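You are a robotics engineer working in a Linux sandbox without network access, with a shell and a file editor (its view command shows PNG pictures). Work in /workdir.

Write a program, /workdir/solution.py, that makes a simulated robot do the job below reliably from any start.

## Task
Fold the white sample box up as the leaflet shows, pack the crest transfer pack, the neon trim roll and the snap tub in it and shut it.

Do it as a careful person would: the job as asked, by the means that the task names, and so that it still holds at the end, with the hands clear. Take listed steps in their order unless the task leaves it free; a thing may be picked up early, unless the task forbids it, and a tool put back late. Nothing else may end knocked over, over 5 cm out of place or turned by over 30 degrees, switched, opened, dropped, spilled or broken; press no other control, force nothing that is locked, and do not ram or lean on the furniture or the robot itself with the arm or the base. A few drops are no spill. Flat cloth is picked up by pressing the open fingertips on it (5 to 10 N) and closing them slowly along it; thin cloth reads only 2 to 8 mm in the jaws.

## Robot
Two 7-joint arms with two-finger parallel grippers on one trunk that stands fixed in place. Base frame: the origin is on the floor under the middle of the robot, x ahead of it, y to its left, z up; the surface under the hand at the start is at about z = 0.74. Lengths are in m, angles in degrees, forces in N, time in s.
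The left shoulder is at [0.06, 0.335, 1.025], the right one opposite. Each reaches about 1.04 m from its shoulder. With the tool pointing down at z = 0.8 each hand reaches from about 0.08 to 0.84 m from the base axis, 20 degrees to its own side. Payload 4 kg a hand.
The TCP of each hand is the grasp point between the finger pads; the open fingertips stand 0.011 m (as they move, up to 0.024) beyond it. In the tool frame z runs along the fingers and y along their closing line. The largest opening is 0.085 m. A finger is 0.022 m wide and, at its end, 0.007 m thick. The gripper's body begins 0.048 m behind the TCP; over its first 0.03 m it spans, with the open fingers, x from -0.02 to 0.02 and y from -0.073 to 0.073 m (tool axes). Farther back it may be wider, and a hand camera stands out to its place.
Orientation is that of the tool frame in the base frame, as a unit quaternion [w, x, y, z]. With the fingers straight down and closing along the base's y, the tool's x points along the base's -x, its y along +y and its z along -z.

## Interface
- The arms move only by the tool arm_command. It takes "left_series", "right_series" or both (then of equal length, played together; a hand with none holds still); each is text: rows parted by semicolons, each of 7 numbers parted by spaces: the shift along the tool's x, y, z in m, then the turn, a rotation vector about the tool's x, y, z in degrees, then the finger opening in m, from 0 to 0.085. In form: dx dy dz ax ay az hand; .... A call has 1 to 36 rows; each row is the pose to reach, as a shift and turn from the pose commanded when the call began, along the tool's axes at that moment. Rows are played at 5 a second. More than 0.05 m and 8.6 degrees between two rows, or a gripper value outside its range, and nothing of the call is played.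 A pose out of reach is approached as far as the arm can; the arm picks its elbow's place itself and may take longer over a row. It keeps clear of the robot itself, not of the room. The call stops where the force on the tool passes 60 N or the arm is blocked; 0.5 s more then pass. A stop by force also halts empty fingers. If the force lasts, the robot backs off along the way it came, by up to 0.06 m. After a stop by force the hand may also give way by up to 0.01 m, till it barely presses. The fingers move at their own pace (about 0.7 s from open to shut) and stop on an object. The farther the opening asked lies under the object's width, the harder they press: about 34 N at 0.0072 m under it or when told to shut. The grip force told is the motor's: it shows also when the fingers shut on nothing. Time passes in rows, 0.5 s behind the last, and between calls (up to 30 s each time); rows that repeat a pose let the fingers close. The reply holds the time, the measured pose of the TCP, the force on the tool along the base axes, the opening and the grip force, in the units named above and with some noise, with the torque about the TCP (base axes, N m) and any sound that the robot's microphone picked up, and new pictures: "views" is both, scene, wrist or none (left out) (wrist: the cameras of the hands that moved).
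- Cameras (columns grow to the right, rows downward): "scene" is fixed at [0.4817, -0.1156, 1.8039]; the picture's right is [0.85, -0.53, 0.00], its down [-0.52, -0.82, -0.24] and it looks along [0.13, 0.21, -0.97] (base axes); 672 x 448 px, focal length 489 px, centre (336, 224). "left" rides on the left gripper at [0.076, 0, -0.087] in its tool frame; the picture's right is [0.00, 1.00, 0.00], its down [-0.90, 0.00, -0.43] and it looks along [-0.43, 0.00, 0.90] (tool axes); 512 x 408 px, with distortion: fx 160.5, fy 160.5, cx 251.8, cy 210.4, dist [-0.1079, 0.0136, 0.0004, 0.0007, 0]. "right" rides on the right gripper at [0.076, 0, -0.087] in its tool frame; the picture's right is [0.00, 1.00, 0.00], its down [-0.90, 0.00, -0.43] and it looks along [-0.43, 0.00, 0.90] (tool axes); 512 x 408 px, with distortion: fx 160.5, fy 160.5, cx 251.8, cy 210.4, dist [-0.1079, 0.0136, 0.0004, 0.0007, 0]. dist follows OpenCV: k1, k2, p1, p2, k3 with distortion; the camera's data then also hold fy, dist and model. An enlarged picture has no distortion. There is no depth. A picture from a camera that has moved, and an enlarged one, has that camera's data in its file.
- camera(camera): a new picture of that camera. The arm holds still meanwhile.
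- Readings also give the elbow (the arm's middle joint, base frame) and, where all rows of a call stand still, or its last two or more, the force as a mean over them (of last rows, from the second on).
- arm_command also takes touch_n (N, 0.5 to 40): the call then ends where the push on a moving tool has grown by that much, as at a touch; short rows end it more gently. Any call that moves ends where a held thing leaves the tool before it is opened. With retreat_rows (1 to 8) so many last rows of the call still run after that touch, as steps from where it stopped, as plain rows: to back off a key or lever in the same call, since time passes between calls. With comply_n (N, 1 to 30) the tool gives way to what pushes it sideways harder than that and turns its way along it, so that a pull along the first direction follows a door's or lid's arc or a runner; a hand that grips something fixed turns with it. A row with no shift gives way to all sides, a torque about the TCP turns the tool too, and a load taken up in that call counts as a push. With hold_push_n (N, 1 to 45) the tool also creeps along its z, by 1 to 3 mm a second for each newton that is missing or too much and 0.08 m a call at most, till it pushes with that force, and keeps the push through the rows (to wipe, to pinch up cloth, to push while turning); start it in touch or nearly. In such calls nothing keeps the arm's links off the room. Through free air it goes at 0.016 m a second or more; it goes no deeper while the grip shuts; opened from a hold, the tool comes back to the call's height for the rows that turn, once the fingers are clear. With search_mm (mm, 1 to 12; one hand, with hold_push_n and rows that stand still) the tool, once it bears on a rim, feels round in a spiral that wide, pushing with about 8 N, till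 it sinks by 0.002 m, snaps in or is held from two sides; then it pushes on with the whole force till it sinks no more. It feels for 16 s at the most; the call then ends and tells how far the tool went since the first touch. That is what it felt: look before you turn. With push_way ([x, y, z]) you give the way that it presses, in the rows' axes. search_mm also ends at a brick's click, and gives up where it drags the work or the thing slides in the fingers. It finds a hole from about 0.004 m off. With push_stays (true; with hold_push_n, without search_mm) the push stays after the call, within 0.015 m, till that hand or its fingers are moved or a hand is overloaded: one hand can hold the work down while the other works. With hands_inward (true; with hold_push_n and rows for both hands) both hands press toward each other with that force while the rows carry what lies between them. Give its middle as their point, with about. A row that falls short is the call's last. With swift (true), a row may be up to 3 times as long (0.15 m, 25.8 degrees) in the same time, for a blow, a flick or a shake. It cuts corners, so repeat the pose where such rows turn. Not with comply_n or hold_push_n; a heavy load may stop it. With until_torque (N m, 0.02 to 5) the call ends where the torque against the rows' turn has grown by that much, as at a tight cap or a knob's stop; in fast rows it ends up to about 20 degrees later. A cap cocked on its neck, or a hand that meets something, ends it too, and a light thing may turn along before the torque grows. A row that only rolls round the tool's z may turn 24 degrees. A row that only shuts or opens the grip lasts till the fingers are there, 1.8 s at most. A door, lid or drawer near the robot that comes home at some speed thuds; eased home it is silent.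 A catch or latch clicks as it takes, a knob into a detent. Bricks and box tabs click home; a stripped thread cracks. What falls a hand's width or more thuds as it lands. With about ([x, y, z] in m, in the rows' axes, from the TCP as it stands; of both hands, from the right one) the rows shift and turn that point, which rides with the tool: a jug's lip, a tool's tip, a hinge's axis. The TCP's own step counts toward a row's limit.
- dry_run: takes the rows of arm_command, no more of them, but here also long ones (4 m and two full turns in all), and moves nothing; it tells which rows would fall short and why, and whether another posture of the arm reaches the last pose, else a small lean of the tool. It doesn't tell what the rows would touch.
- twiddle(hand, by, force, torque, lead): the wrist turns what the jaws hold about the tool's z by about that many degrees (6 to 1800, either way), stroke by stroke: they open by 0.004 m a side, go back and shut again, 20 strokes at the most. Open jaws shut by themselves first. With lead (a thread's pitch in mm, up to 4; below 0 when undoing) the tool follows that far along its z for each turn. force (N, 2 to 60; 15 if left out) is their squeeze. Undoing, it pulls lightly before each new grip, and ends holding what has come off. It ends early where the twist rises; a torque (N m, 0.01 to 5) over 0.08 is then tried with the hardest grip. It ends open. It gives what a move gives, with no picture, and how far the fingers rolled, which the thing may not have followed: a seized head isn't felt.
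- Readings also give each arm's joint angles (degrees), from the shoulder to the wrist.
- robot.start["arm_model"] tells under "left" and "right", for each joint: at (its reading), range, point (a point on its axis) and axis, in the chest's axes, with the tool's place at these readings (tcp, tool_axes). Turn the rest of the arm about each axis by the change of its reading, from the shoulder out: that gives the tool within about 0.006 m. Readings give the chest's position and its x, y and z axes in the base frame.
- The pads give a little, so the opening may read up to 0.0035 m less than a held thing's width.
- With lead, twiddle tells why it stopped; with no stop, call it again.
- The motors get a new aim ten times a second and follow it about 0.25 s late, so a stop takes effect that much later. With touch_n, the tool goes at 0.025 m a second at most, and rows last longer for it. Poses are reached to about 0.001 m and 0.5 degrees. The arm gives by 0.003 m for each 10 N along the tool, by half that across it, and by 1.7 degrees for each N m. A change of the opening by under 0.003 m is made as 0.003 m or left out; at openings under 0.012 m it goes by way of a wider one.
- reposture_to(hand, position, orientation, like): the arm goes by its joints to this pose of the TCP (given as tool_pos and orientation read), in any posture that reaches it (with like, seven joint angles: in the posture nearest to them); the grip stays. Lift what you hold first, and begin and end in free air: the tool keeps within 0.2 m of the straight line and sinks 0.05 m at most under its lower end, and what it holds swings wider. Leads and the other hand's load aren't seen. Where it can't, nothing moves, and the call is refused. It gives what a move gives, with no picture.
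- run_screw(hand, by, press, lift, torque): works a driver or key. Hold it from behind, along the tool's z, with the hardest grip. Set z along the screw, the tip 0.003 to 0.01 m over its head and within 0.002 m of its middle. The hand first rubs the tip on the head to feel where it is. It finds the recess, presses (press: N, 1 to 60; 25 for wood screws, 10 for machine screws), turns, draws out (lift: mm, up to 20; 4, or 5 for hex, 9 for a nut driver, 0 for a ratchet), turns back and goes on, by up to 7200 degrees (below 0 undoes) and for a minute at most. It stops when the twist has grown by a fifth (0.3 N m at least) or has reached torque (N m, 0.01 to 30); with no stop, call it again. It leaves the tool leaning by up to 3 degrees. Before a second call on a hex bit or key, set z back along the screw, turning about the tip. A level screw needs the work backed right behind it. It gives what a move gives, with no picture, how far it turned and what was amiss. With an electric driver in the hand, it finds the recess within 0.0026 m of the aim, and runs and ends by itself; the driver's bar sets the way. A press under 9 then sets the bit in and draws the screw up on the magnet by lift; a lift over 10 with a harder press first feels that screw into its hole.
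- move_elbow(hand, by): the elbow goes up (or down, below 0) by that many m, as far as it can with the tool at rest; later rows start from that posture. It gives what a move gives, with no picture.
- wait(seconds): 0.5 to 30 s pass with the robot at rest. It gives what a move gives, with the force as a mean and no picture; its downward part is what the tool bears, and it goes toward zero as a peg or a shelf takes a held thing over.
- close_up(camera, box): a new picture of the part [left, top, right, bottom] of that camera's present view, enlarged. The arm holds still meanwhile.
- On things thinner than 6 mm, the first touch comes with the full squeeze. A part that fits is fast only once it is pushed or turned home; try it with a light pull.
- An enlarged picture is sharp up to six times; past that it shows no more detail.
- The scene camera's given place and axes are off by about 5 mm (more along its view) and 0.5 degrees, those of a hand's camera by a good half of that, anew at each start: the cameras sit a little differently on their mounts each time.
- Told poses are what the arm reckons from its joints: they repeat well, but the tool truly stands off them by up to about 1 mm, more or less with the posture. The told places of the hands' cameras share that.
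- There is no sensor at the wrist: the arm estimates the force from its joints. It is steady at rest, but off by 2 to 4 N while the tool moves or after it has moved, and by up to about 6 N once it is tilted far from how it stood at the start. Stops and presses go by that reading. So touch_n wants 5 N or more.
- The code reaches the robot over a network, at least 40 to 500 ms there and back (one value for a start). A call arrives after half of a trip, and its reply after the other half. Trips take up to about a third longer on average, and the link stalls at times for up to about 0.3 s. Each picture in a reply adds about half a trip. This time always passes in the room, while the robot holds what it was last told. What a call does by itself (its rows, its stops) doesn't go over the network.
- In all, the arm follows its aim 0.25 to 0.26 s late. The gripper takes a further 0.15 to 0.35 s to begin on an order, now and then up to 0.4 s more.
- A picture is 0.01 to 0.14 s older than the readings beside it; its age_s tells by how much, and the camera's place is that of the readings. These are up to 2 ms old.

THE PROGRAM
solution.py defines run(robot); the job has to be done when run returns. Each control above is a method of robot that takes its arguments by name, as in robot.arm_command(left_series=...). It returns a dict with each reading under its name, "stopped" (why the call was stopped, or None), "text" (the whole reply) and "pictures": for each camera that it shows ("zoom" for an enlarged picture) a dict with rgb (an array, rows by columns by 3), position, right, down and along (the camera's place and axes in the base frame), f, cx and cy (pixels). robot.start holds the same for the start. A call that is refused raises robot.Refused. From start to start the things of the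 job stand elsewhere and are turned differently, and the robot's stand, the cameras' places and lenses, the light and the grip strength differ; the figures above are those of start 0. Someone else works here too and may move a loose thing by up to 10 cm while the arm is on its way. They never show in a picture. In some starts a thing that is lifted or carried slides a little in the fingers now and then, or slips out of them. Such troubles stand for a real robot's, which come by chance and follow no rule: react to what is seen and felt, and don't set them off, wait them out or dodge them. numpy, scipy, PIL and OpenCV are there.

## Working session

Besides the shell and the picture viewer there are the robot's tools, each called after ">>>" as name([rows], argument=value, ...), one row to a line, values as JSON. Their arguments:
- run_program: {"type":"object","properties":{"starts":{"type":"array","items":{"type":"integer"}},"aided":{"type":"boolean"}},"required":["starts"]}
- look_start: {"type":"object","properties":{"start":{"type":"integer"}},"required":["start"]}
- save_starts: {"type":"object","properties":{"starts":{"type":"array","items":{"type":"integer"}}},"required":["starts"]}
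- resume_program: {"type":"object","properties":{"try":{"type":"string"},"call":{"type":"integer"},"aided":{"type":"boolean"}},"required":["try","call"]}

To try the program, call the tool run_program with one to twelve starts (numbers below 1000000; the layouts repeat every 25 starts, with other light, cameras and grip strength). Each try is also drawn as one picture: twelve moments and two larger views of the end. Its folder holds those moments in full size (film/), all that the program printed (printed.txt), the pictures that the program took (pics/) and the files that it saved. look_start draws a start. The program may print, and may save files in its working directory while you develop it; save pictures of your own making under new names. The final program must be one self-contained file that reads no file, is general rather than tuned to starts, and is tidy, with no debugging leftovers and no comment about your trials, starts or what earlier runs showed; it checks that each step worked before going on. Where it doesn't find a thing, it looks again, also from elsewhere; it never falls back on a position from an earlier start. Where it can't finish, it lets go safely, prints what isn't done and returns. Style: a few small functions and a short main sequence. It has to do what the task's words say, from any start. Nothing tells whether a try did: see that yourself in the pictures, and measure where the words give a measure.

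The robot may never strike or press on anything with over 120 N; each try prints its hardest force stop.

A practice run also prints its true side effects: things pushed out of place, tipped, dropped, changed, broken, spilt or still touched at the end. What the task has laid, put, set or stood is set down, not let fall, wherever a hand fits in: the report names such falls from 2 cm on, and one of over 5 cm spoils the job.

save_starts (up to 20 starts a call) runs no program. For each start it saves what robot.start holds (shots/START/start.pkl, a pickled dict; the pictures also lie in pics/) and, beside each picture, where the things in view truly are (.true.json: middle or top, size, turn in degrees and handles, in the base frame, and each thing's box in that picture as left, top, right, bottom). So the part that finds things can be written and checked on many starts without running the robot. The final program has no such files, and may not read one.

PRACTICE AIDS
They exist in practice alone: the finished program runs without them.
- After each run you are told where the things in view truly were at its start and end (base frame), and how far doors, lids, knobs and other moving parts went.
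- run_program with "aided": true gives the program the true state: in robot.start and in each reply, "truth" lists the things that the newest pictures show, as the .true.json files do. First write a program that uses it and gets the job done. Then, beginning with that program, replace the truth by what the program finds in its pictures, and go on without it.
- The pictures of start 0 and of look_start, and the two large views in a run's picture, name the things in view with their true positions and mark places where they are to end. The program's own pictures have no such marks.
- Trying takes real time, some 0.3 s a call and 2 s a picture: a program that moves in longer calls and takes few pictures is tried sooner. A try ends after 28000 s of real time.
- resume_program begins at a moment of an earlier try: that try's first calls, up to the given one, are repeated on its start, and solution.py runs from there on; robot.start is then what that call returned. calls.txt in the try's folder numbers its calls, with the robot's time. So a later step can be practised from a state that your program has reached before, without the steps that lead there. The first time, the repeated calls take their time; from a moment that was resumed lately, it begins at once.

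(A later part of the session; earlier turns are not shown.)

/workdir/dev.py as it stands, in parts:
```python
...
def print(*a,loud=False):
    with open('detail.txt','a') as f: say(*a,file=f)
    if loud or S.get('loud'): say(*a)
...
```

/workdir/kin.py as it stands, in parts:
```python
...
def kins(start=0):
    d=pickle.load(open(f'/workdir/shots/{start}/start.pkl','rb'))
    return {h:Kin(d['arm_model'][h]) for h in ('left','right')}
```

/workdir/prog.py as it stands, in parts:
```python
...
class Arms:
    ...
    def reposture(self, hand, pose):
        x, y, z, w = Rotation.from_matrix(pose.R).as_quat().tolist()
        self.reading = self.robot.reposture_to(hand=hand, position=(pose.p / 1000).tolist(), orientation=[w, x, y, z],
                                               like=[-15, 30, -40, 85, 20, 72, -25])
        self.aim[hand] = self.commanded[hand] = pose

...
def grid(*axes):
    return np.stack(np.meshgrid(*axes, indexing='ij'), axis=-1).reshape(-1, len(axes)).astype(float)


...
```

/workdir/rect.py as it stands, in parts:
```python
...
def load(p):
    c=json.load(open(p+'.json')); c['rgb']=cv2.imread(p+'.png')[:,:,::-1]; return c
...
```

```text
truly, at the end (base frame, m): white sample box middle [0.552, -0.033, 0.741], turned 0.0 degrees; white sample box inside top [0.552, -0.031, 0.743], turned 0.0 degrees; white sample box wall top middle [0.552, -0.111, 0.79], turned to 89.8 degrees (shut 90.0, open 0.0); white sample box front wall middle [0.552, -0.115, 0.766], turned to 89.4 degrees (shut 90.0, open 0.0); white sample box inner wall middle [0.552, -0.108, 0.766], turned to 89.4 degrees (shut 90.0, open 0.0); white sample box lid flap middle [0.552, -0.103, 0.77], turned to 87.1 degrees (shut 90.0, open 0.0); white sample box lid middle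 [0.552, -0.026, 0.79], turned to 92.5 degrees (shut 90.0, open 0.0); white sample box right lid wing middle [0.633, -0.029, 0.771], turned to 90.6 degrees (shut 90.0, open 0.0); white sample box left lid wing middle [0.47, -0.029, 0.771], turned to 91.7 degrees (shut 90.0, open 0.0); white sample box right side middle [0.639, -0.033, 0.766], turned to 89.2 degrees (shut 90.0, open 0.0); white sample box left side middle [0.465, -0.033, 0.766], turned to 89.2 degrees (shut 90.0, open 0.0); white sample box back wall middle [0.551, 0.05, 0.766], turned to 87.3 degrees (shut 90.0, open 0.0); white sample box right back ear middle [0.611, 0.046, 0.766], turned to 89.4 degrees (shut 90.0, open 0.0)
truly, parts that move: white sample box left lid wing turns from 90 (shut) to 0 (open) degrees: 0 at the start, -0.2 to 155.6 on the way, 91.7 at the end; white sample box left back ear turns from 90 (shut) to 0 (open) degrees: 0 at the start, -27.9 to 151.2 on the way, 89.4 at the end; white sample box left front ear turns from 90 (shut) to 0 (open) degrees: -0 at the start, -27.9 to 154 on the way, 89.6 at the end; white sample box lid turns from 90 (shut) to 0 (open) degrees: 0 at the start, 0 to 92.5 on the way, 92.5 at the end; white sample box inner wall turns from 90 (shut) to 0 (open) degrees: 0 at the start, -1.3 to 108.7 on the way, 89.4 at the end; white sample box lid flap turns from 90 (shut) to 0 (open) degrees: 0 at the start, 0 to 98.7 on the way, 87.1 at the end; white sample box wall top turns from 90 (shut) to 0 (open) degrees: -0 at the start, -0 to 97.1 on the way, 89.8 at the end; white sample box back wall turns from 90 (shut) to 0 (open) degrees: -0 at the start, -0.1 to 90.5 on the way, 87.3 at the end
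The box is folded, packed and shut.

start 69: the program ran to its end; ended at 638 s after 241 calls; force stops 0; side effects: none; picture: runs/087_start69/film.png
truly, at the start (base frame, m): white sample box middle [0.659, 0.009, 0.741], turned 152.0 degrees; crest transfer pack middle [0.546, 0.398, 0.751], turned 75.0 degrees; white sample box inside top [0.658, 0.008, 0.743], turned 152.0 degrees; neon trim roll middle [0.514, -0.371, 0.752], turned 144.0 degrees; snap tub middle [0.637, -0.307, 0.755], turned -153.0 degrees; white sample box right front ear middle [0.612, 0.156, 0.741], turned to -0.0 degrees (shut 90.0, open 0.0); white sample box right side middle [0.561, 0.061, 0.741], turned to 0.0 degrees (shut 90.0, open 0.0); white sample box lid flap middle [0.517, -0.258, 0.741], turned to 0.0 degrees (shut 90.0, open 0.0); white sample box lid middle [0.562, -0.173, 0.741], turned to 0.0 degrees (shut 90.0, open 0.0); white sample box right lid wing middle [0.472, -0.129, 0.741], turned to 0.0 degrees (shut 90.0, open 0.0); white sample box front wall middle [0.709, 0.102, 0.741], turned to -0.0 degrees (shut 90.0, open 0.0); white sample box wall top middle [0.721, 0.127, 0.741], turned to -0.0 degrees (shut 90.0, open 0.0); white sample box inner wall middle [0.734, 0.15, 0.741], turned to 0.0 degrees (shut 90.0, open 0.0); white sample box right back ear middle [0.512, -0.032, 0.741], turned to 0.0 degrees (shut 90.0, open 0.0); white sample box left lid wing middle [0.649, -0.223, 0.741], turned to 0.0 degrees (shut 90.0, open 0.0); white sample box back wall middle [0.609, -0.084, 0.741], turned to -0.0 degrees (shut 90.0, open 0.0)
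truly, at the end (base frame, m): white sample box middle [0.553, 0.062, 0.741], turned 180.0 degrees; white sample box inside top [0.553, 0.06, 0.743], turned 180.0 degrees; white sample box wall top middle [0.554, 0.14, 0.789], turned to 92.4 degrees (shut 90.0, open 0.0); white sample box front wall middle [0.554, 0.144, 0.766], turned to 89.4 degrees (shut 90.0, open 0.0); white sample box inner wall middle [0.554, 0.136, 0.766], turned to 86.7 degrees (shut 90.0, open 0.0); white sample box lid flap middle [0.554, 0.132, 0.77], turned to 86.8 degrees (shut 90.0, open 0.0); white sample box lid middle [0.553, 0.055, 0.789], turned to 92.7 degrees (shut 90.0, open 0.0); white sample box right lid wing middle [0.472, 0.058, 0.771], turned to 92.0 degrees (shut 90.0, open 0.0); white sample box left lid wing middle [0.636, 0.057, 0.771], turned to 88.8 degrees (shut 90.0, open 0.0); white sample box right side middle [0.466, 0.062, 0.766], turned to 89.5 degrees (shut 90.0, open 0.0); white sample box left side middle [0.64, 0.061, 0.766], turned to 89.5 degrees (shut 90.0, open 0.0); white sample box back wall middle [0.552, -0.021, 0.766], turned to 87.4 degrees (shut 90.0, open 0.0)
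truly, parts that move: white sample box right front ear turns from 90 (shut) to 0 (open) degrees: -0 at the start, -27.9 to 152.9 on the way, 89.6 at the end; white sample box right side turns from 90 (shut) to 0 (open) degrees: 0 at the start, 0 to 146.6 on the way, 89.5 at the end; white sample box lid flap turns from 90 (shut) to 0 (open) degrees: 0 at the start, 0 to 100.4 on the way, 86.8 at the end; white sample box lid turns from 90 (shut) to 0 (open) degrees: 0 at the start, -0.1 to 92.7 on the way, 92.7 at the end; white sample box right lid wing turns from 90 (shut) to 0 (open) degrees: 0 at the start, 0 to 156.2 on the way, 92 at the end; white sample box front wall turns from 90 (shut) to 0 (open) degrees: -0 at the start, -0 to 90.6 on the way, 89.4 at the end; white sample box wall top turns from 90 (shut) to 0 (open) degrees: -0 at the start, -0 to 97.2 on the way, 92.4 at the end; white sample box inner wall turns from 90 (shut) to 0 (open) degrees: 0 at the start, 0 to 108.3 on the way, 86.7 at the end
The box is folded, packed and shut.
```

View /workdir/runs/087_start23/film.png

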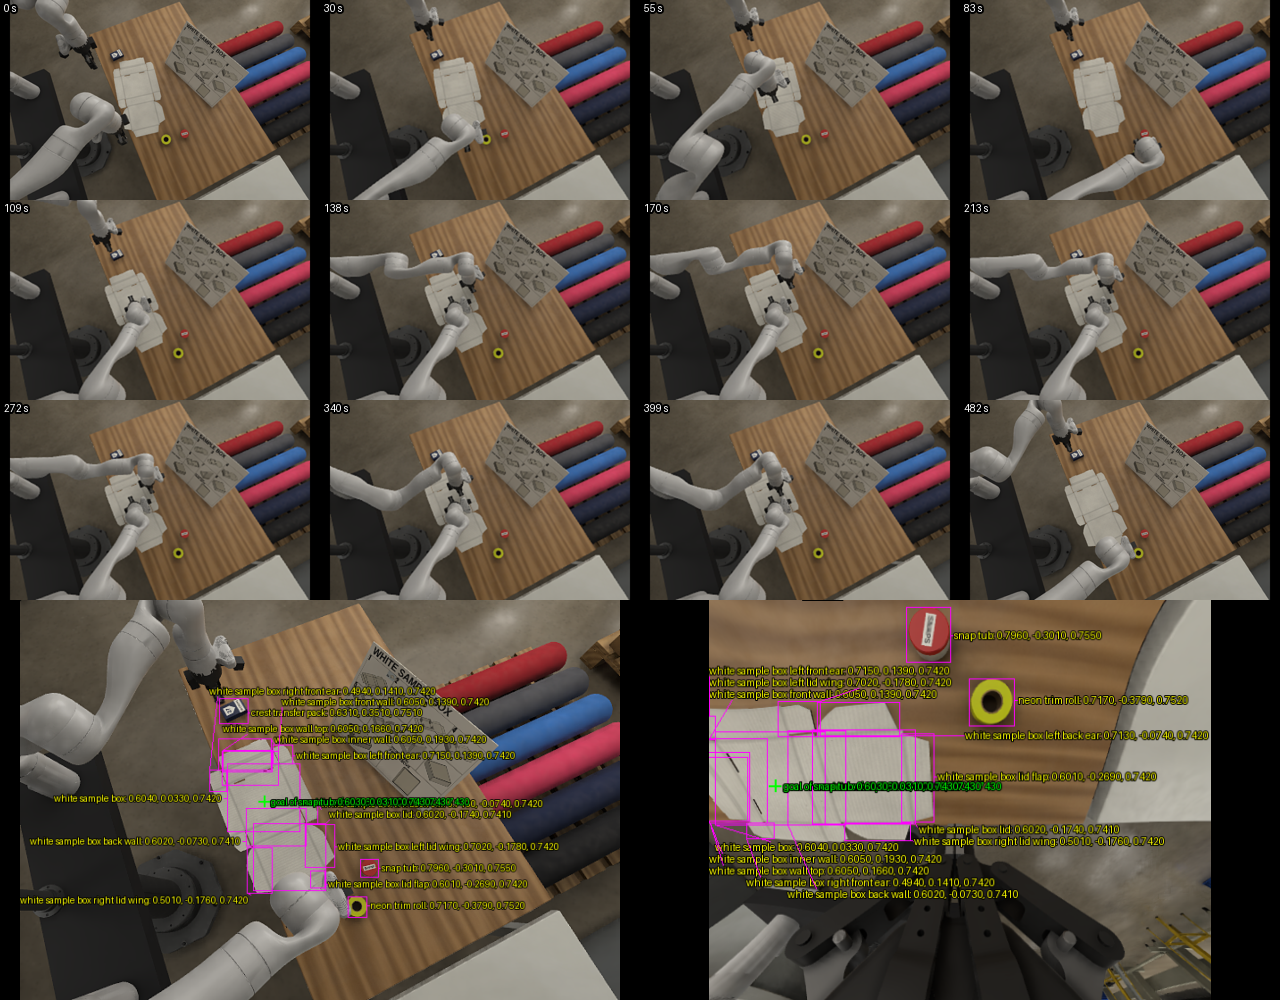

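```bash
cd /workdir && cp solution.py good_087.py; ls runs/087_start23 runs/087_start23/pics | head -60; cut -c1-220 runs/087_start23/calls.txt | sed -n 1,110p
```

```text
runs/087_start23:
calls.txt
film
film.png
pics
printed.txt
solution.py

runs/087_start23/pics:
000_left.json
000_left.png
000_right.json
000_right.png
000_scene.json
000_scene.png
006_left.json
006_left.png
008_right.json
008_right.png
014_left.json
014_left.png
017_left.json
017_left.png
019_left.json
019_left.png
023_right.json
023_right.png
026_right.json
026_right.png
028_right.json
028_right.png
032_right.json
032_right.png
034_right.json
034_right.png
037_right.json
037_right.png
046_right.json
046_right.png
050_left.json
050_left.png
060_left.json
060_left.png
066_left.json
066_left.png
113_left.json
113_left.png
157_left.json
157_left.png
201_left.json
201_left.png
244_left.json
244_left.png
286_left.json
286_left.png
328_left.json
328_left.png
1 9.0 s reposture_to
2 17.9 s reposture_to
3 20.0 s arm_command
4 20.1 s camera
5 22.9 s arm_command
6 23.0 s camera
7 27.5 s arm_command
8 29.5 s arm_command
9 33.0 s arm_command
10 33.1 s camera
11 37.2 s arm_command
12 37.4 s camera
13 41.6 s arm_command
14 41.7 s camera
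15 47.0 s arm_command
16 50.4 s arm_command
17 50.6 s camera
18 54.7 s arm_command
19 54.9 s camera
20 59.2 s arm_command
21 59.3 s camera
22 64.5 s arm_command
23 66.6 s arm_command
24 66.7 s camera
25 69.0 s arm_command
26 69.1 s camera
27 70.5 s arm_command
28 70.7 s camera
29 74.2 s arm_command
30 76.7 s arm_command
31 78.1 s arm_command
32 80.0 s arm_command
33 82.8 s arm_command
34 84.0 s arm_command
35 84.3 s camera
36 86.7 s arm_command
37 89.0 s arm_command
38 89.1 s camera
39 91.5 s arm_command
40 93.8 s arm_command
41 95.1 s arm_command
42 96.8 s arm_command
43 99.9 s arm_command
44 101.3 s arm_command
45 103.3 s arm_command
46 103.5 s camera
47 106.2 s arm_command
48 108.7 s arm_command
49 109.7 s arm_command
50 112.0 s arm_command
51 112.2 s camera
52 115.3 s arm_command
53 116.6 s arm_command
54 117.6 s arm_command
55 119.0 s arm_command
56 120.3 s arm_command
57 123.4 s arm_command
58 124.3 s arm_command
59 125.2 s arm_command
60 126.0 s arm_command
61 127.2 s arm_command
62 128.1 s arm_command
63 128.9 s arm_command
64 129.8 s arm_command
65 130.8 s arm_command
66 131.7 s arm_command
67 132.7 s arm_command
68 133.8 s arm_command
69 135.1 s arm_command
70 136.4 s arm_command
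71 137.3 s arm_command
72 138.4 s arm_command
73 139.5 s arm_command
74 140.5 s arm_command
75 141.6 s arm_command
76 142.6 s arm_command
77 143.6 s arm_command
78 144.5 s arm_command
79 145.6 s arm_command
80 146.7 s arm_command
81 148.1 s arm_command
82 149.2 s arm_command
83 152.3 s arm_command
84 153.4 s arm_command
85 154.3 s arm_command
86 158.8 s arm_command
87 166.4 s wait
88 169.7 s arm_command
89 171.1 s arm_command
90 174.2 s arm_command
91 174.3 s camera
92 178.1 s arm_command
93 179.9 s arm_command
94 181.6 s arm_command
95 183.2 s arm_command
96 184.9 s arm_command
97 188.2 s arm_command
98 189.0 s arm_command
99 189.9 s arm_command
100 190.7 s arm_command
101 191.6 s arm_command
102 192.4 s arm_command
103 193.5 s arm_command
104 194.5 s arm_command
105 195.4 s arm_command
106 196.4 s arm_command
107 197.5 s arm_command
108 198.7 s arm_command
109 200.2 s arm_command
110 201.0 s arm_command
```

>>> save_starts(starts=[20,21,22,23,24,48,49])

```text
shots/20: start.pkl, pics/000_scene.true.json, pics/000_right.true.json, pics/000_left.true.json
shots/21: start.pkl, pics/000_scene.true.json, pics/000_right.true.json, pics/000_left.true.json
shots/22: start.pkl, pics/000_scene.true.json, pics/000_right.true.json, pics/000_left.true.json
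shots/23: start.pkl, pics/000_scene.true.json, pics/000_right.true.json, pics/000_left.true.json
shots/24: start.pkl, pics/000_scene.true.json, pics/000_right.true.json, pics/000_left.true.json
shots/48: start.pkl, pics/000_scene.true.json, pics/000_right.true.json, pics/000_left.true.json
shots/49: start.pkl, pics/000_scene.true.json, pics/000_right.true.json, pics/000_left.true.json
```

```bash
cd /workdir; cat dev.py; cat sol_dev.py; cat summ.py; cat build.sh; cat ed.py
```

```text
"""Aided harness: truth instead of vision, with logging."""
import sys,pickle,glob,traceback,numpy as np
import prog as P
from prog import *
np.set_printoptions(precision=1,suppress=True,linewidth=170)
LOG=[]; S={}
say=print
def print(*a,loud=False):
    with open('detail.txt','a') as f: say(*a,file=f)
    if loud or S.get('loud'): say(*a)
def tdict(r): return {t['name'].replace('white sample box','').strip() or 'box':t for t in r.get('truth',[])}
def tangles(T,sign):
    m={'left':'near','right':'far'} if sign>0 else {'left':'far','right':'near'}
    A={}
    for k,t in T.items():
        if 'now' in t:
            w=k.replace('lid wing','wing').replace('lid flap','flap').split(); w[0]=m.get(w[0],w[0]); A[' '.join(w)]=t['now']
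    return A
def short(A): return ' '.join('%s=%.0f'%(k if k in('lid','flap') else ''.join(x[0] for x in k.split()) + ('g' if 'wing' in k else ''),A[k]) for k in P.PANELS if k in A and abs(A[k])>.5)
def tbox(T):
    t=T['box']; c=1000*np.array(t['centre']); yaw=t['yaw']; sign=1 if abs(wrap(yaw))<90 else -1
    return c,wrap(yaw,180),sign
def patch():
    ob,ft,fb=P.observe_box,P.find_thing,P.find_blank
    def view(c,hand):
        c.arms.resync(hand)
        r=c.arms.robot.camera(camera=hand); T=tdict(r)
        if 'truth' in r: T={**tdict(c.arms.robot.camera(camera='scene')),**T}
        v=View(r['pictures'][hand],c.mounts[hand],c.whites.get(hand)); c.whites[hand]=v.white; v.T=T
        v.entry=dict(stage=S['stage'],hand=hand,time=c.arms.reading['time'],pic=r['pictures'][hand],T=T,names=None,mount=c.mounts[hand],white=v.white,prior=deepcopy(c.box))
        LOG.append(v.entry)
        for th in THINGS:
            if th.name in T:
                p=1000*np.array(T[th.name]['centre']); q=S.get(th.name)
                if q is not None and np.linalg.norm(p-q)>4: print('   TRUE MOVE',th.name,q,'->',p,'tilt',T[th.name]['tilt'])
                S[th.name]=p
        return v
    def observe(box,v,names,*a,**k):
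        v.entry.update(names=list(names),prior=deepcopy(box)); n=ob(box,v,names,*a,**k); v.entry['result']=deepcopy(box)
        o='   seen t=%.0f %s n=%s %.1f,%.1f,%.1f'%(v.entry['time'],v.entry['hand'][0],n,*box.origin[:2],box.yaw)
        if 'box' in v.T:
            c,yaw,sign=tbox(v.T); A=tangles(v.T,sign)
            o+=' err %.1f,%.1f,%.1f '%(*(box.origin-c)[:2],box.yaw-yaw)+' '.join('%s%s %.0f/%.0f'%('*'*(k in names),''.join(w[0] for w in k.split())+'g'*('wing' in k),box.angles[k],A[k]) for k in PANELS if k in A and (k in names or abs(box.angles[k]-A[k])>5 and 'ear' not in k))
        else: o+=' '+' '.join('%s=%.0f'%(k,box.angles[k]) for k in names)
        print(o); return n
    def thing(v,th,*a,**k):
        p=ft(v,th,*a,**k); t=v.T.get(th.name)
        if p is not None: print('   %s t=%.0f'%(th.name.split()[-1],v.entry['time']),p.p[:2],'%.0f t%d'%(p.yaw,p.tilt),*(('err',p.p[:2]-1000*np.array(t['centre'][:2]),'%.0f'%wrap(p.yaw-t['yaw']-90,180)*(th.width!=th.length)) if t else ()))
        return p
    fo=P.front_outline
    def outline(box,v):
        r=fo(box,v); print('   outline',r,short(tangles(v.T,box.sign))); return r
    P.front_outline=outline
    Cell.view=view; P.observe_box=observe; P.find_thing=thing
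def trace():
    play=Arms.play
    def logged(s,hands,rows,options):
        done,st=play(s,hands,rows,options)
        o=[]
        for h in SHOULDER:
            m=s.measured(h); e=m.p-s.aim[h].p; F=np.array(s.reading[h+'_contact_force'])
            if np.linalg.norm(e)>3 or np.linalg.norm(F)>7 or S.get('verbose'): o.append('%s e%s F%s w%.1f'%(h[0],e,F,m.w))
        heard=[l for l in s.reading['text'].split('\n') if l.startswith('heard') or 'out of reach' in l]
        fr=[f.name for f in traceback.extract_stack() if f.filename.endswith('prog.py') and f.name not in('move','play','travel')][-1:]
        open('trace.txt','a').write('t=%.1f %s %s %s %s\n'%(s.reading['time'],fr,' | '.join(o),st or '',heard or ''))
        if st or heard: print('   t=%.1f'%s.reading['time'],fr,(st or '')[:70],heard or '')
        return done,st
    Arms.play=logged
    rs=Arms.resync
    def resync(s,h):
        a=s.aim[h]; rs(s,h)
        if s.aim[h] is not a: print('   RESYNC t=%.0f'%s.reading['time'],h,s.aim[h].p-a.p,'%.1f'%angle_between(a,s.aim[h]))
    Arms.resync=resync
def save(cell,name):
    r=cell.arms.robot; cell.arms.robot=None; rd=cell.arms.reading; cell.arms.reading={k:v for k,v in rd.items() if k!='pictures'}
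    pickle.dump(cell,open('state_%s.pkl'%name,'wb')); cell.arms.robot=r; cell.arms.reading=rd
def run_steps(robot,src=None,first=None,last=None):
    names=[f.__name__ for f in P.STEPS]
    if src:
        cell=pickle.load(open(glob.glob('/workdir/runs/%s*/state_%s.pkl'%(src,first))[0],'rb')); cell.arms.robot=robot; cell.arms.reading=robot.start
    else: cell=Cell(robot)
    S['cell']=cell
    if not hasattr(cell,'fallen'): cell.fallen,cell.packed=set(),set()
    S.get('prepare',lambda c:0)(cell)
    try:
        for f in list(P.STEPS)[names.index(first) if first else 0:names.index(last)+1 if last else None]:
            S['stage']=f.__name__; print('==',f.__name__,'t=%.1f'%cell.arms.reading['time']); save(cell,f.__name__)
            f(cell)
        print('DONE t=%.0f'%cell.arms.reading['time'],loud=True)
    except Exception as e: print('FAILED t=%.0f'%cell.arms.reading['time'],[f.name+':%d'%f.lineno for f in traceback.extract_tb(e.__traceback__)][1:],repr(e)[:200],loud=True)
    finally: pickle.dump(LOG,open('log.pkl','wb'))
    return cell
def peek(tag=''):
    c=S['cell']; T=tdict(c.arms.robot.camera(camera='scene'))
    for h in S.get('peek',()): T.update(tdict(c.arms.robot.camera(camera=h)))
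    o=['%s e%s F%s w%.1f'%(h[0],c.arms.measured(h).p-c.arms.aim[h].p,np.array(c.arms.reading[h+'_contact_force']),c.arms.measured(h).w) for h in S.get('show',SHOULDER)]
    print('     ',tag,short(tangles(T,c.box.sign)),tbox(T)[:2] if 'box' in T else '',*o,loud=True)
def stepwise(*callers):
    """play the paths of these functions pose by pose and print the truth"""
    move=Cell.move
    def slow(s,hand,path,**o):
        if traceback.extract_stack()[-2].name not in callers: return move(s,hand,path,**o)
        i=0
        while i<len(path):
            j=i+1
            while j<len(path) and path[j] is path[i]: j+=1
            move(s,hand,path[i:j],**o); S['show']=[hand]; peek(path[i].p[1:]); i=j
    Cell.move=slow
def after(*callers):
    """print the truth after each move of these functions"""
    move=Cell.move
    def told(s,hand,path,**o):
        move(s,hand,path,**o)
        if traceback.extract_stack()[-2].name in callers: S['show']=[hand]; peek(path[-1].p[1:])
    Cell.move=told
import sys; sys.path.insert(0,'/workdir')
from dev import *
def run(robot):
    patch(); trace(); run_steps(robot)
import sys,glob,re
for d in sorted(glob.glob('/workdir/runs/%s_*'%sys.argv[1])):
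    L=open(d+'/detail.txt').read().split('\n')
    st=[(m.group(1),float(m.group(2))) for l in L if (m:=re.match(r'== (\w+) t=([\d.]+)',l))]
    print(d.split('/')[-1],' '.join('%s=%.0f'%(a[0].split('_')[-1],b[1]-a[1]) for a,b in zip(st,st[1:])))
    for l in L[next(i for i,l in enumerate(L+['place_blank']) if 'place_blank' in l):]:
        m=re.search(r'err (-?[\d.]+),(-?[\d.]+),(-?[\d.]+)',l)
        m2=re.search(r'err \[\s*(-?[\d.]+)\s+(-?[\d.]+)\s*\]',l)
        m3=re.search(r'\*(\w+) (-?\d+)/(-?\d+)',l)
        if (m and max(abs(float(m.group(1))),abs(float(m.group(2))))>2.1) or (m2 and max(abs(float(m2.group(1))),abs(float(m2.group(2))))>5) or (m3 and (abs(int(m3.group(2))-int(m3.group(3)))>8 or int(m3.group(3))<20)) or 'stopped' in l and 'pack' not in l and 'deliver' not in l or 'thud' in l or 'reach' in l and 'close_in' not in l or 'FAILED' in l or 'left the tool' in l: print('   ',l.strip()[:130])
    t=''.join(l+'\n' for l in L); mid=t[t.find('== fold_sides'):t.find('== pack_all')]
    for l in mid.split('\n'):
        if 'TRUE MOVE' in l: print(l)
    print('    outlines',[l.split()[1] for l in L if 'outline' in l])
#!/bin/bash
cd /workdir; cat src/a_arms.py src/b_box.py src/c_vision.py src/c2_cell.py src/d_fold.py src/e_items.py src/f_main.py > prog.py; python3 -c "import prog"
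def sub(path, old, new, n=1):
    path='/workdir/'+path
    s=open(path).read(); assert s.count(old)==n,(path,old,s.count(old)); open(path,'w').write(s.replace(old,new))
def cut(path, a, b, new):
    path='/workdir/'+path
    s=open(path).read(); i=s.index(a); j=s.index(b,i+1) if b else len(s); open(path,'w').write(s[:i]+new+s[j:])
```

```bash
cd /workdir && cat > edge25.py <<'E'
import pickle,numpy as np,cv2,json,glob
from prog import *
np.set_printoptions(precision=1,suppress=True,linewidth=170)
tiles=[]
for s in (20,21,22,23,24,48):
    d=pickle.load(open(f'shots/{s}/start.pkl','rb')); p=d['pictures']['scene']
    xs=np.arange(1200,300,-3.); ys=np.arange(800,-800,-3.)
    P=grid(xs,ys,[740]).reshape(len(xs),len(ys),3)-1000*np.array(p['position'])
    c=P@np.column_stack([p[k] for k in('right','down','along')])
    px=np.stack([p['cx']+p['f']*c[...,0]/c[...,2],p['cy']+p['f']*c[...,1]/c[...,2]],-1).astype(np.float32)
    im=cv2.remap(p['rgb'],px,None,cv2.INTER_LINEAR)[...,::-1].copy()
    for x in (455,510): r=int((1200-x)/3); im[r,::6]=(0,255,0)
    cv2.putText(im,str(s),(5,25),0,.8,(0,255,255),2); tiles.append(im)
    print(s,d['chest position'] if 'chest position' in d else '',d['left_tool_pos'],d['right_tool_pos'])
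cv2.imwrite('view/edges25.png',np.vstack([np.hstack(tiles[i:i+2]) for i in (0,2,4)]))
m=d['arm_model']['left']
print(m.keys() if isinstance(m,dict) else type(m))
for j in (m['joints'] if 'joints' in m else m): print(j)
print(m.get('tcp'))
E
OMP_NUM_THREADS=1 python3 edge25.py; awk '{print $2}' runs/087_start24/calls.txt | awk 'NR>1{d=$1-p; if(d<1.25&&d>0.6) printf "%d ",NR} {p=$1}'; echo; grep -n camera runs/087_start24/calls.txt | cut -d: -f2 | awk '{printf "%s:%s ",$1,$2}'
```

```text
20 [0.0001, -0.0001, 1.0248] [0.5146, 0.1741, 1.0352] [0.5282, -0.3383, 1.001]
21 [0.0, 0.0001, 1.0249] [0.4351, 0.1496, 1.0493] [0.5195, -0.3627, 1.053]
22 [-0.0, -0.0001, 1.0246] [0.4583, 0.0429, 1.0081] [0.4616, -0.2879, 1.0235]
23 [-0.0, 0.0, 1.0249] [0.5111, 0.1834, 1.0286] [0.5143, -0.1772, 1.016]
24 [-0.0001, 0.0, 1.0249] [0.4938, 0.2256, 1.0002] [0.5017, -0.2095, 1.0203]
48 [0.0001, -0.0002, 1.0249] [0.5127, 0.179, 1.0195] [0.4993, -0.2152, 1.0278]
dict_keys(['at', 'range', 'point', 'axis', 'slides', 'tcp', 'tool_axes'])
at
range
point
axis
slides
tcp
tool_axes
[0.5128, 0.179, -0.0053]
69 73 76 78 79 80 81 82 83 84 86 87 88 89 90 91 92 93 95 123 127 128 143 151 160 164 170 178 201 211 240 241 258 271 278 280 281 282 283 
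4:20.5 6:23.6 10:34.2 12:38.7 14:43.3 17:52.2 19:56.6 21:61.2 24:69.5 26:71.4 33:87.3 35:89.0 38:94.4 40:96.9 47:110.9 50:115.8 58:131.0 66:143.9 71:152.8 101:208.8 109:236.9 114:255.3 119:272.7 125:281.9 134:304.8 139:323.0 145:333.8 153:365.1 175:413.4 180:420.0 188:448.6 196:475.9 204:500.2 208:505.9 221:542.5 225:551.8 227:553.8 233:569.4 236:577.8 247:601.6 252:611.7 254:613.4 265:637.2 268:644.5 290:702.5 293:707.8 
```

View /workdir/view/edges25.png

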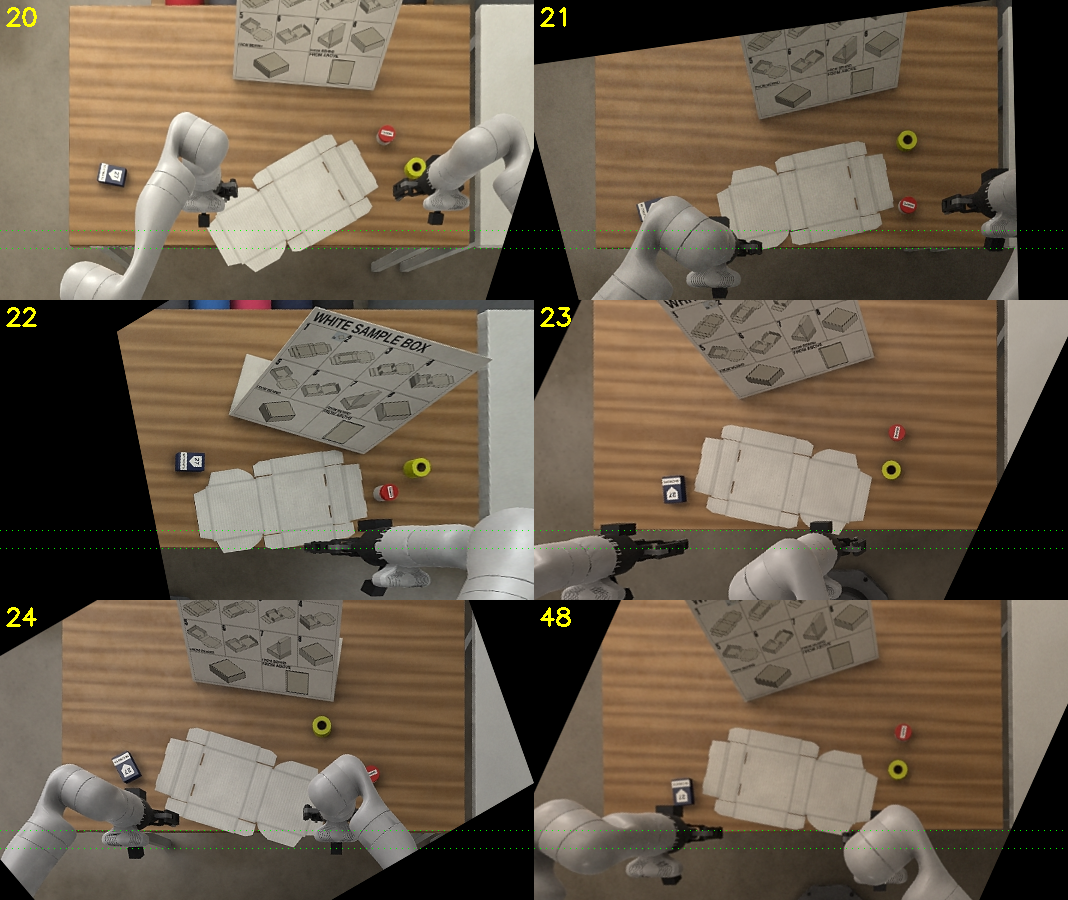

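```bash
cd /workdir && cat > lf.py <<'E'
import json,glob,pickle,numpy as np
np.set_printoptions(precision=4,suppress=True,linewidth=170)
for s in range(25):
    for f in sorted(glob.glob(f'shots/{s}/pics/*.true.json'),reverse=True):
        T=json.load(open(f)); T=T if isinstance(T,list) else T.get('things',T)
        L=[t for t in T if t['name']=='leaflet']
        if L: print(s,{k:v for k,v in L[0].items() if k in('centre','middle','size','yaw','turn')}); break
    else: print(s,'none',[t['name'] for t in T if 'sample' not in t['name']])
m=pickle.load(open('shots/23/start.pkl','rb'))['arm_model']['left']
P=np.array(m['point']);print(P,np.array(m['axis']),m['range'],m['at'],m['tcp'],sep='\n')
print(np.linalg.norm(P[3]-P[1]),np.linalg.norm(P[5]-P[3]),np.linalg.norm(np.array(m['tcp'])-P[5]))
E
OMP_NUM_THREADS=1 python3 lf.py; grep -l leaflet runs/*/printed.txt | head
```

```text
0 none ['crest transfer pack', 'neon trim roll', 'snap tub']
1 none ['crest transfer pack', 'neon trim roll', 'snap tub']
2 none ['crest transfer pack', 'neon trim roll', 'snap tub']
3 none ['crest transfer pack', 'neon trim roll', 'snap tub']
4 none ['crest transfer pack', 'neon trim roll', 'snap tub']
5 none ['crest transfer pack', 'neon trim roll', 'snap tub']
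6 none ['crest transfer pack', 'neon trim roll', 'snap tub']
7 none ['crest transfer pack', 'neon trim roll', 'snap tub']
8 none ['crest transfer pack', 'neon trim roll', 'snap tub']
9 none ['crest transfer pack', 'neon trim roll', 'snap tub']
10 none ['crest transfer pack', 'neon trim roll', 'snap tub']
11 none ['crest transfer pack', 'neon trim roll', 'snap tub']
12 none ['crest transfer pack', 'neon trim roll', 'snap tub']
13 none ['crest transfer pack', 'neon trim roll', 'snap tub']
14 none ['crest transfer pack', 'neon trim roll', 'snap tub']
15 none ['crest transfer pack', 'neon trim roll', 'snap tub']
16 none ['crest transfer pack', 'neon trim roll', 'snap tub']
17 none ['crest transfer pack', 'neon trim roll', 'snap tub']
18 none ['crest transfer pack', 'neon trim roll', 'snap tub']
19 none ['crest transfer pack', 'neon trim roll', 'snap tub']
20 none ['crest transfer pack', 'neon trim roll', 'snap tub']
21 none ['crest transfer pack', 'neon trim roll', 'snap tub']
22 none ['crest transfer pack', 'neon trim roll', 'snap tub']
23 none ['crest transfer pack', 'neon trim roll', 'snap tub']
24 none ['crest transfer pack', 'neon trim roll', 'snap tub']
[[ 0.06    0.33   -0.1284]
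 [ 0.0593  0.3353  0.    ]
 [ 0.1606  0.3553  0.1834]
 [ 0.2596  0.3638  0.369 ]
 [ 0.4254  0.2427  0.3327]
 [ 0.5112  0.1836  0.3132]
 [ 0.5111  0.1835  0.1458]]
[[ 0.      0.     -1.    ]
 [-0.1326  0.9912  0.    ]
 [ 0.4854  0.0649  0.8719]
 [ 0.4825  0.8118 -0.329 ]
 [ 0.8104 -0.5562 -0.184 ]
 [ 0.566   0.8244  0.0006]
 [ 0.0002  0.0005 -1.    ]]
[[-175.0, 175.0], [-126.0, 126.0], [-175.0, 175.0], [2.0, 145.0], [-175.0, 175.0], [-117.0, 117.0], [-175.0, 175.0]]
[-7.62, 29.32, -42.21, 78.65, 19.59, 79.4, 145.48]
[0.5111, 0.1836, 0.0037]
0.420824595288821 0.31446500600225774 0.30950001615508843
```

View /workdir/runs/087_start22/film.png

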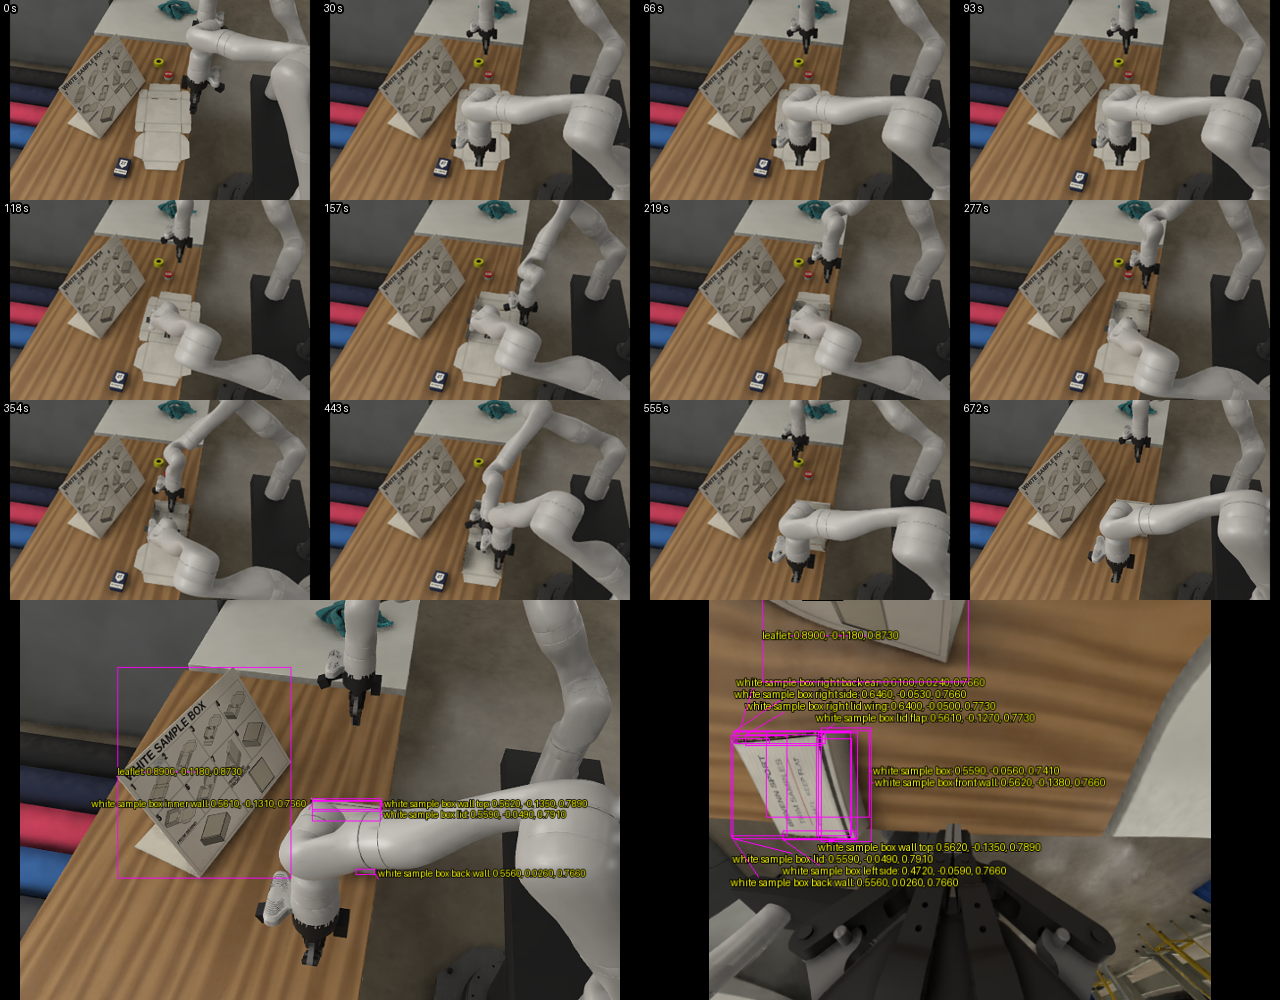

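```bash
cd /workdir && ls runs/087_start22/film; cat > lf2.py <<'E'
import cv2,glob,numpy as np,sys
F=sorted(glob.glob('runs/087_start22/film/*.png'))
a=cv2.imread(F[0]); g0=cv2.cvtColor(a,cv2.COLOR_BGR2GRAY)
m=np.zeros_like(g0); cv2.fillConvexPoly(m,np.int32([(120,225),(235,90),(290,180),(200,300)]),255)
p0=cv2.goodFeaturesToTrack(g0,60,0.05,6,mask=m)
for f in F:
    b=cv2.imread(f)
    if b.shape!=a.shape: continue
    p1,st,_=cv2.calcOpticalFlowPyrLK(g0,cv2.cvtColor(b,cv2.COLOR_BGR2GRAY),p0,None)
    d=(p1-p0)[:,0]; print(f[-22:],np.median(d,0).round(2),np.percentile(np.linalg.norm(d,axis=1),90).round(2))
E
OMP_NUM_THREADS=1 python3 lf2.py; sed -n 20,62p runs/087_start22/calls.txt | tr '\n' ';'
```

```text
00_0s.png
01_30s.png
02_66s.png
03_93s.png
04_118s.png
05_157s.png
06_219s.png
07_277s.png
08_354s.png
09_443s.png
10_555s.png
11_672s.png
start22/film/00_0s.png [0. 0.] 0.0
tart22/film/01_30s.png [ 0.02 -0.03] 0.29
tart22/film/02_66s.png [ 0.02 -0.03] 0.28
tart22/film/03_93s.png [ 0.02 -0.02] 0.28
art22/film/04_118s.png [ 0.02 -0.01] 0.33
art22/film/05_157s.png [ 0.01 -0.02] 42.83
art22/film/06_219s.png [0. 0.] 53.17
art22/film/07_277s.png [0.03 0.01] 56.9
art22/film/08_354s.png [0. 0.] 120.47
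art22/film/09_443s.png [ 0.04 -0.04] 73.34
art22/film/10_555s.png [ 0.02 -0.02] 0.35
art22/film/11_672s.png [-0.  0.] 0.13
20 61.5 s arm_command;21 61.8 s camera;22 66.5 s arm_command;23 71.0 s arm_command;24 71.3 s camera;25 73.2 s arm_command;26 73.4 s camera;27 77.4 s arm_command;28 79.9 s arm_command;29 82.0 s arm_command;30 84.1 s arm_command;31 86.8 s arm_command;32 88.2 s arm_command;33 88.4 s camera;34 93.3 s arm_command;35 95.6 s arm_command;36 95.9 s camera;37 98.9 s arm_command;38 101.0 s arm_command;39 102.4 s arm_command;40 104.2 s arm_command;41 107.2 s arm_command;42 109.5 s arm_command;43 111.7 s arm_command;44 111.9 s camera;45 115.7 s arm_command;46 118.2 s arm_command;47 119.3 s arm_command;48 122.5 s arm_command;49 122.7 s camera;50 126.3 s arm_command;51 128.1 s arm_command;52 135.5 s arm_command;53 140.0 s arm_command;54 147.8 s wait;55 150.2 s arm_command;56 152.6 s arm_command;57 152.8 s camera;58 155.6 s arm_command;59 157.3 s arm_command;60 164.9 s arm_command;61 169.5 s arm_command;62 177.2 s wait;
```

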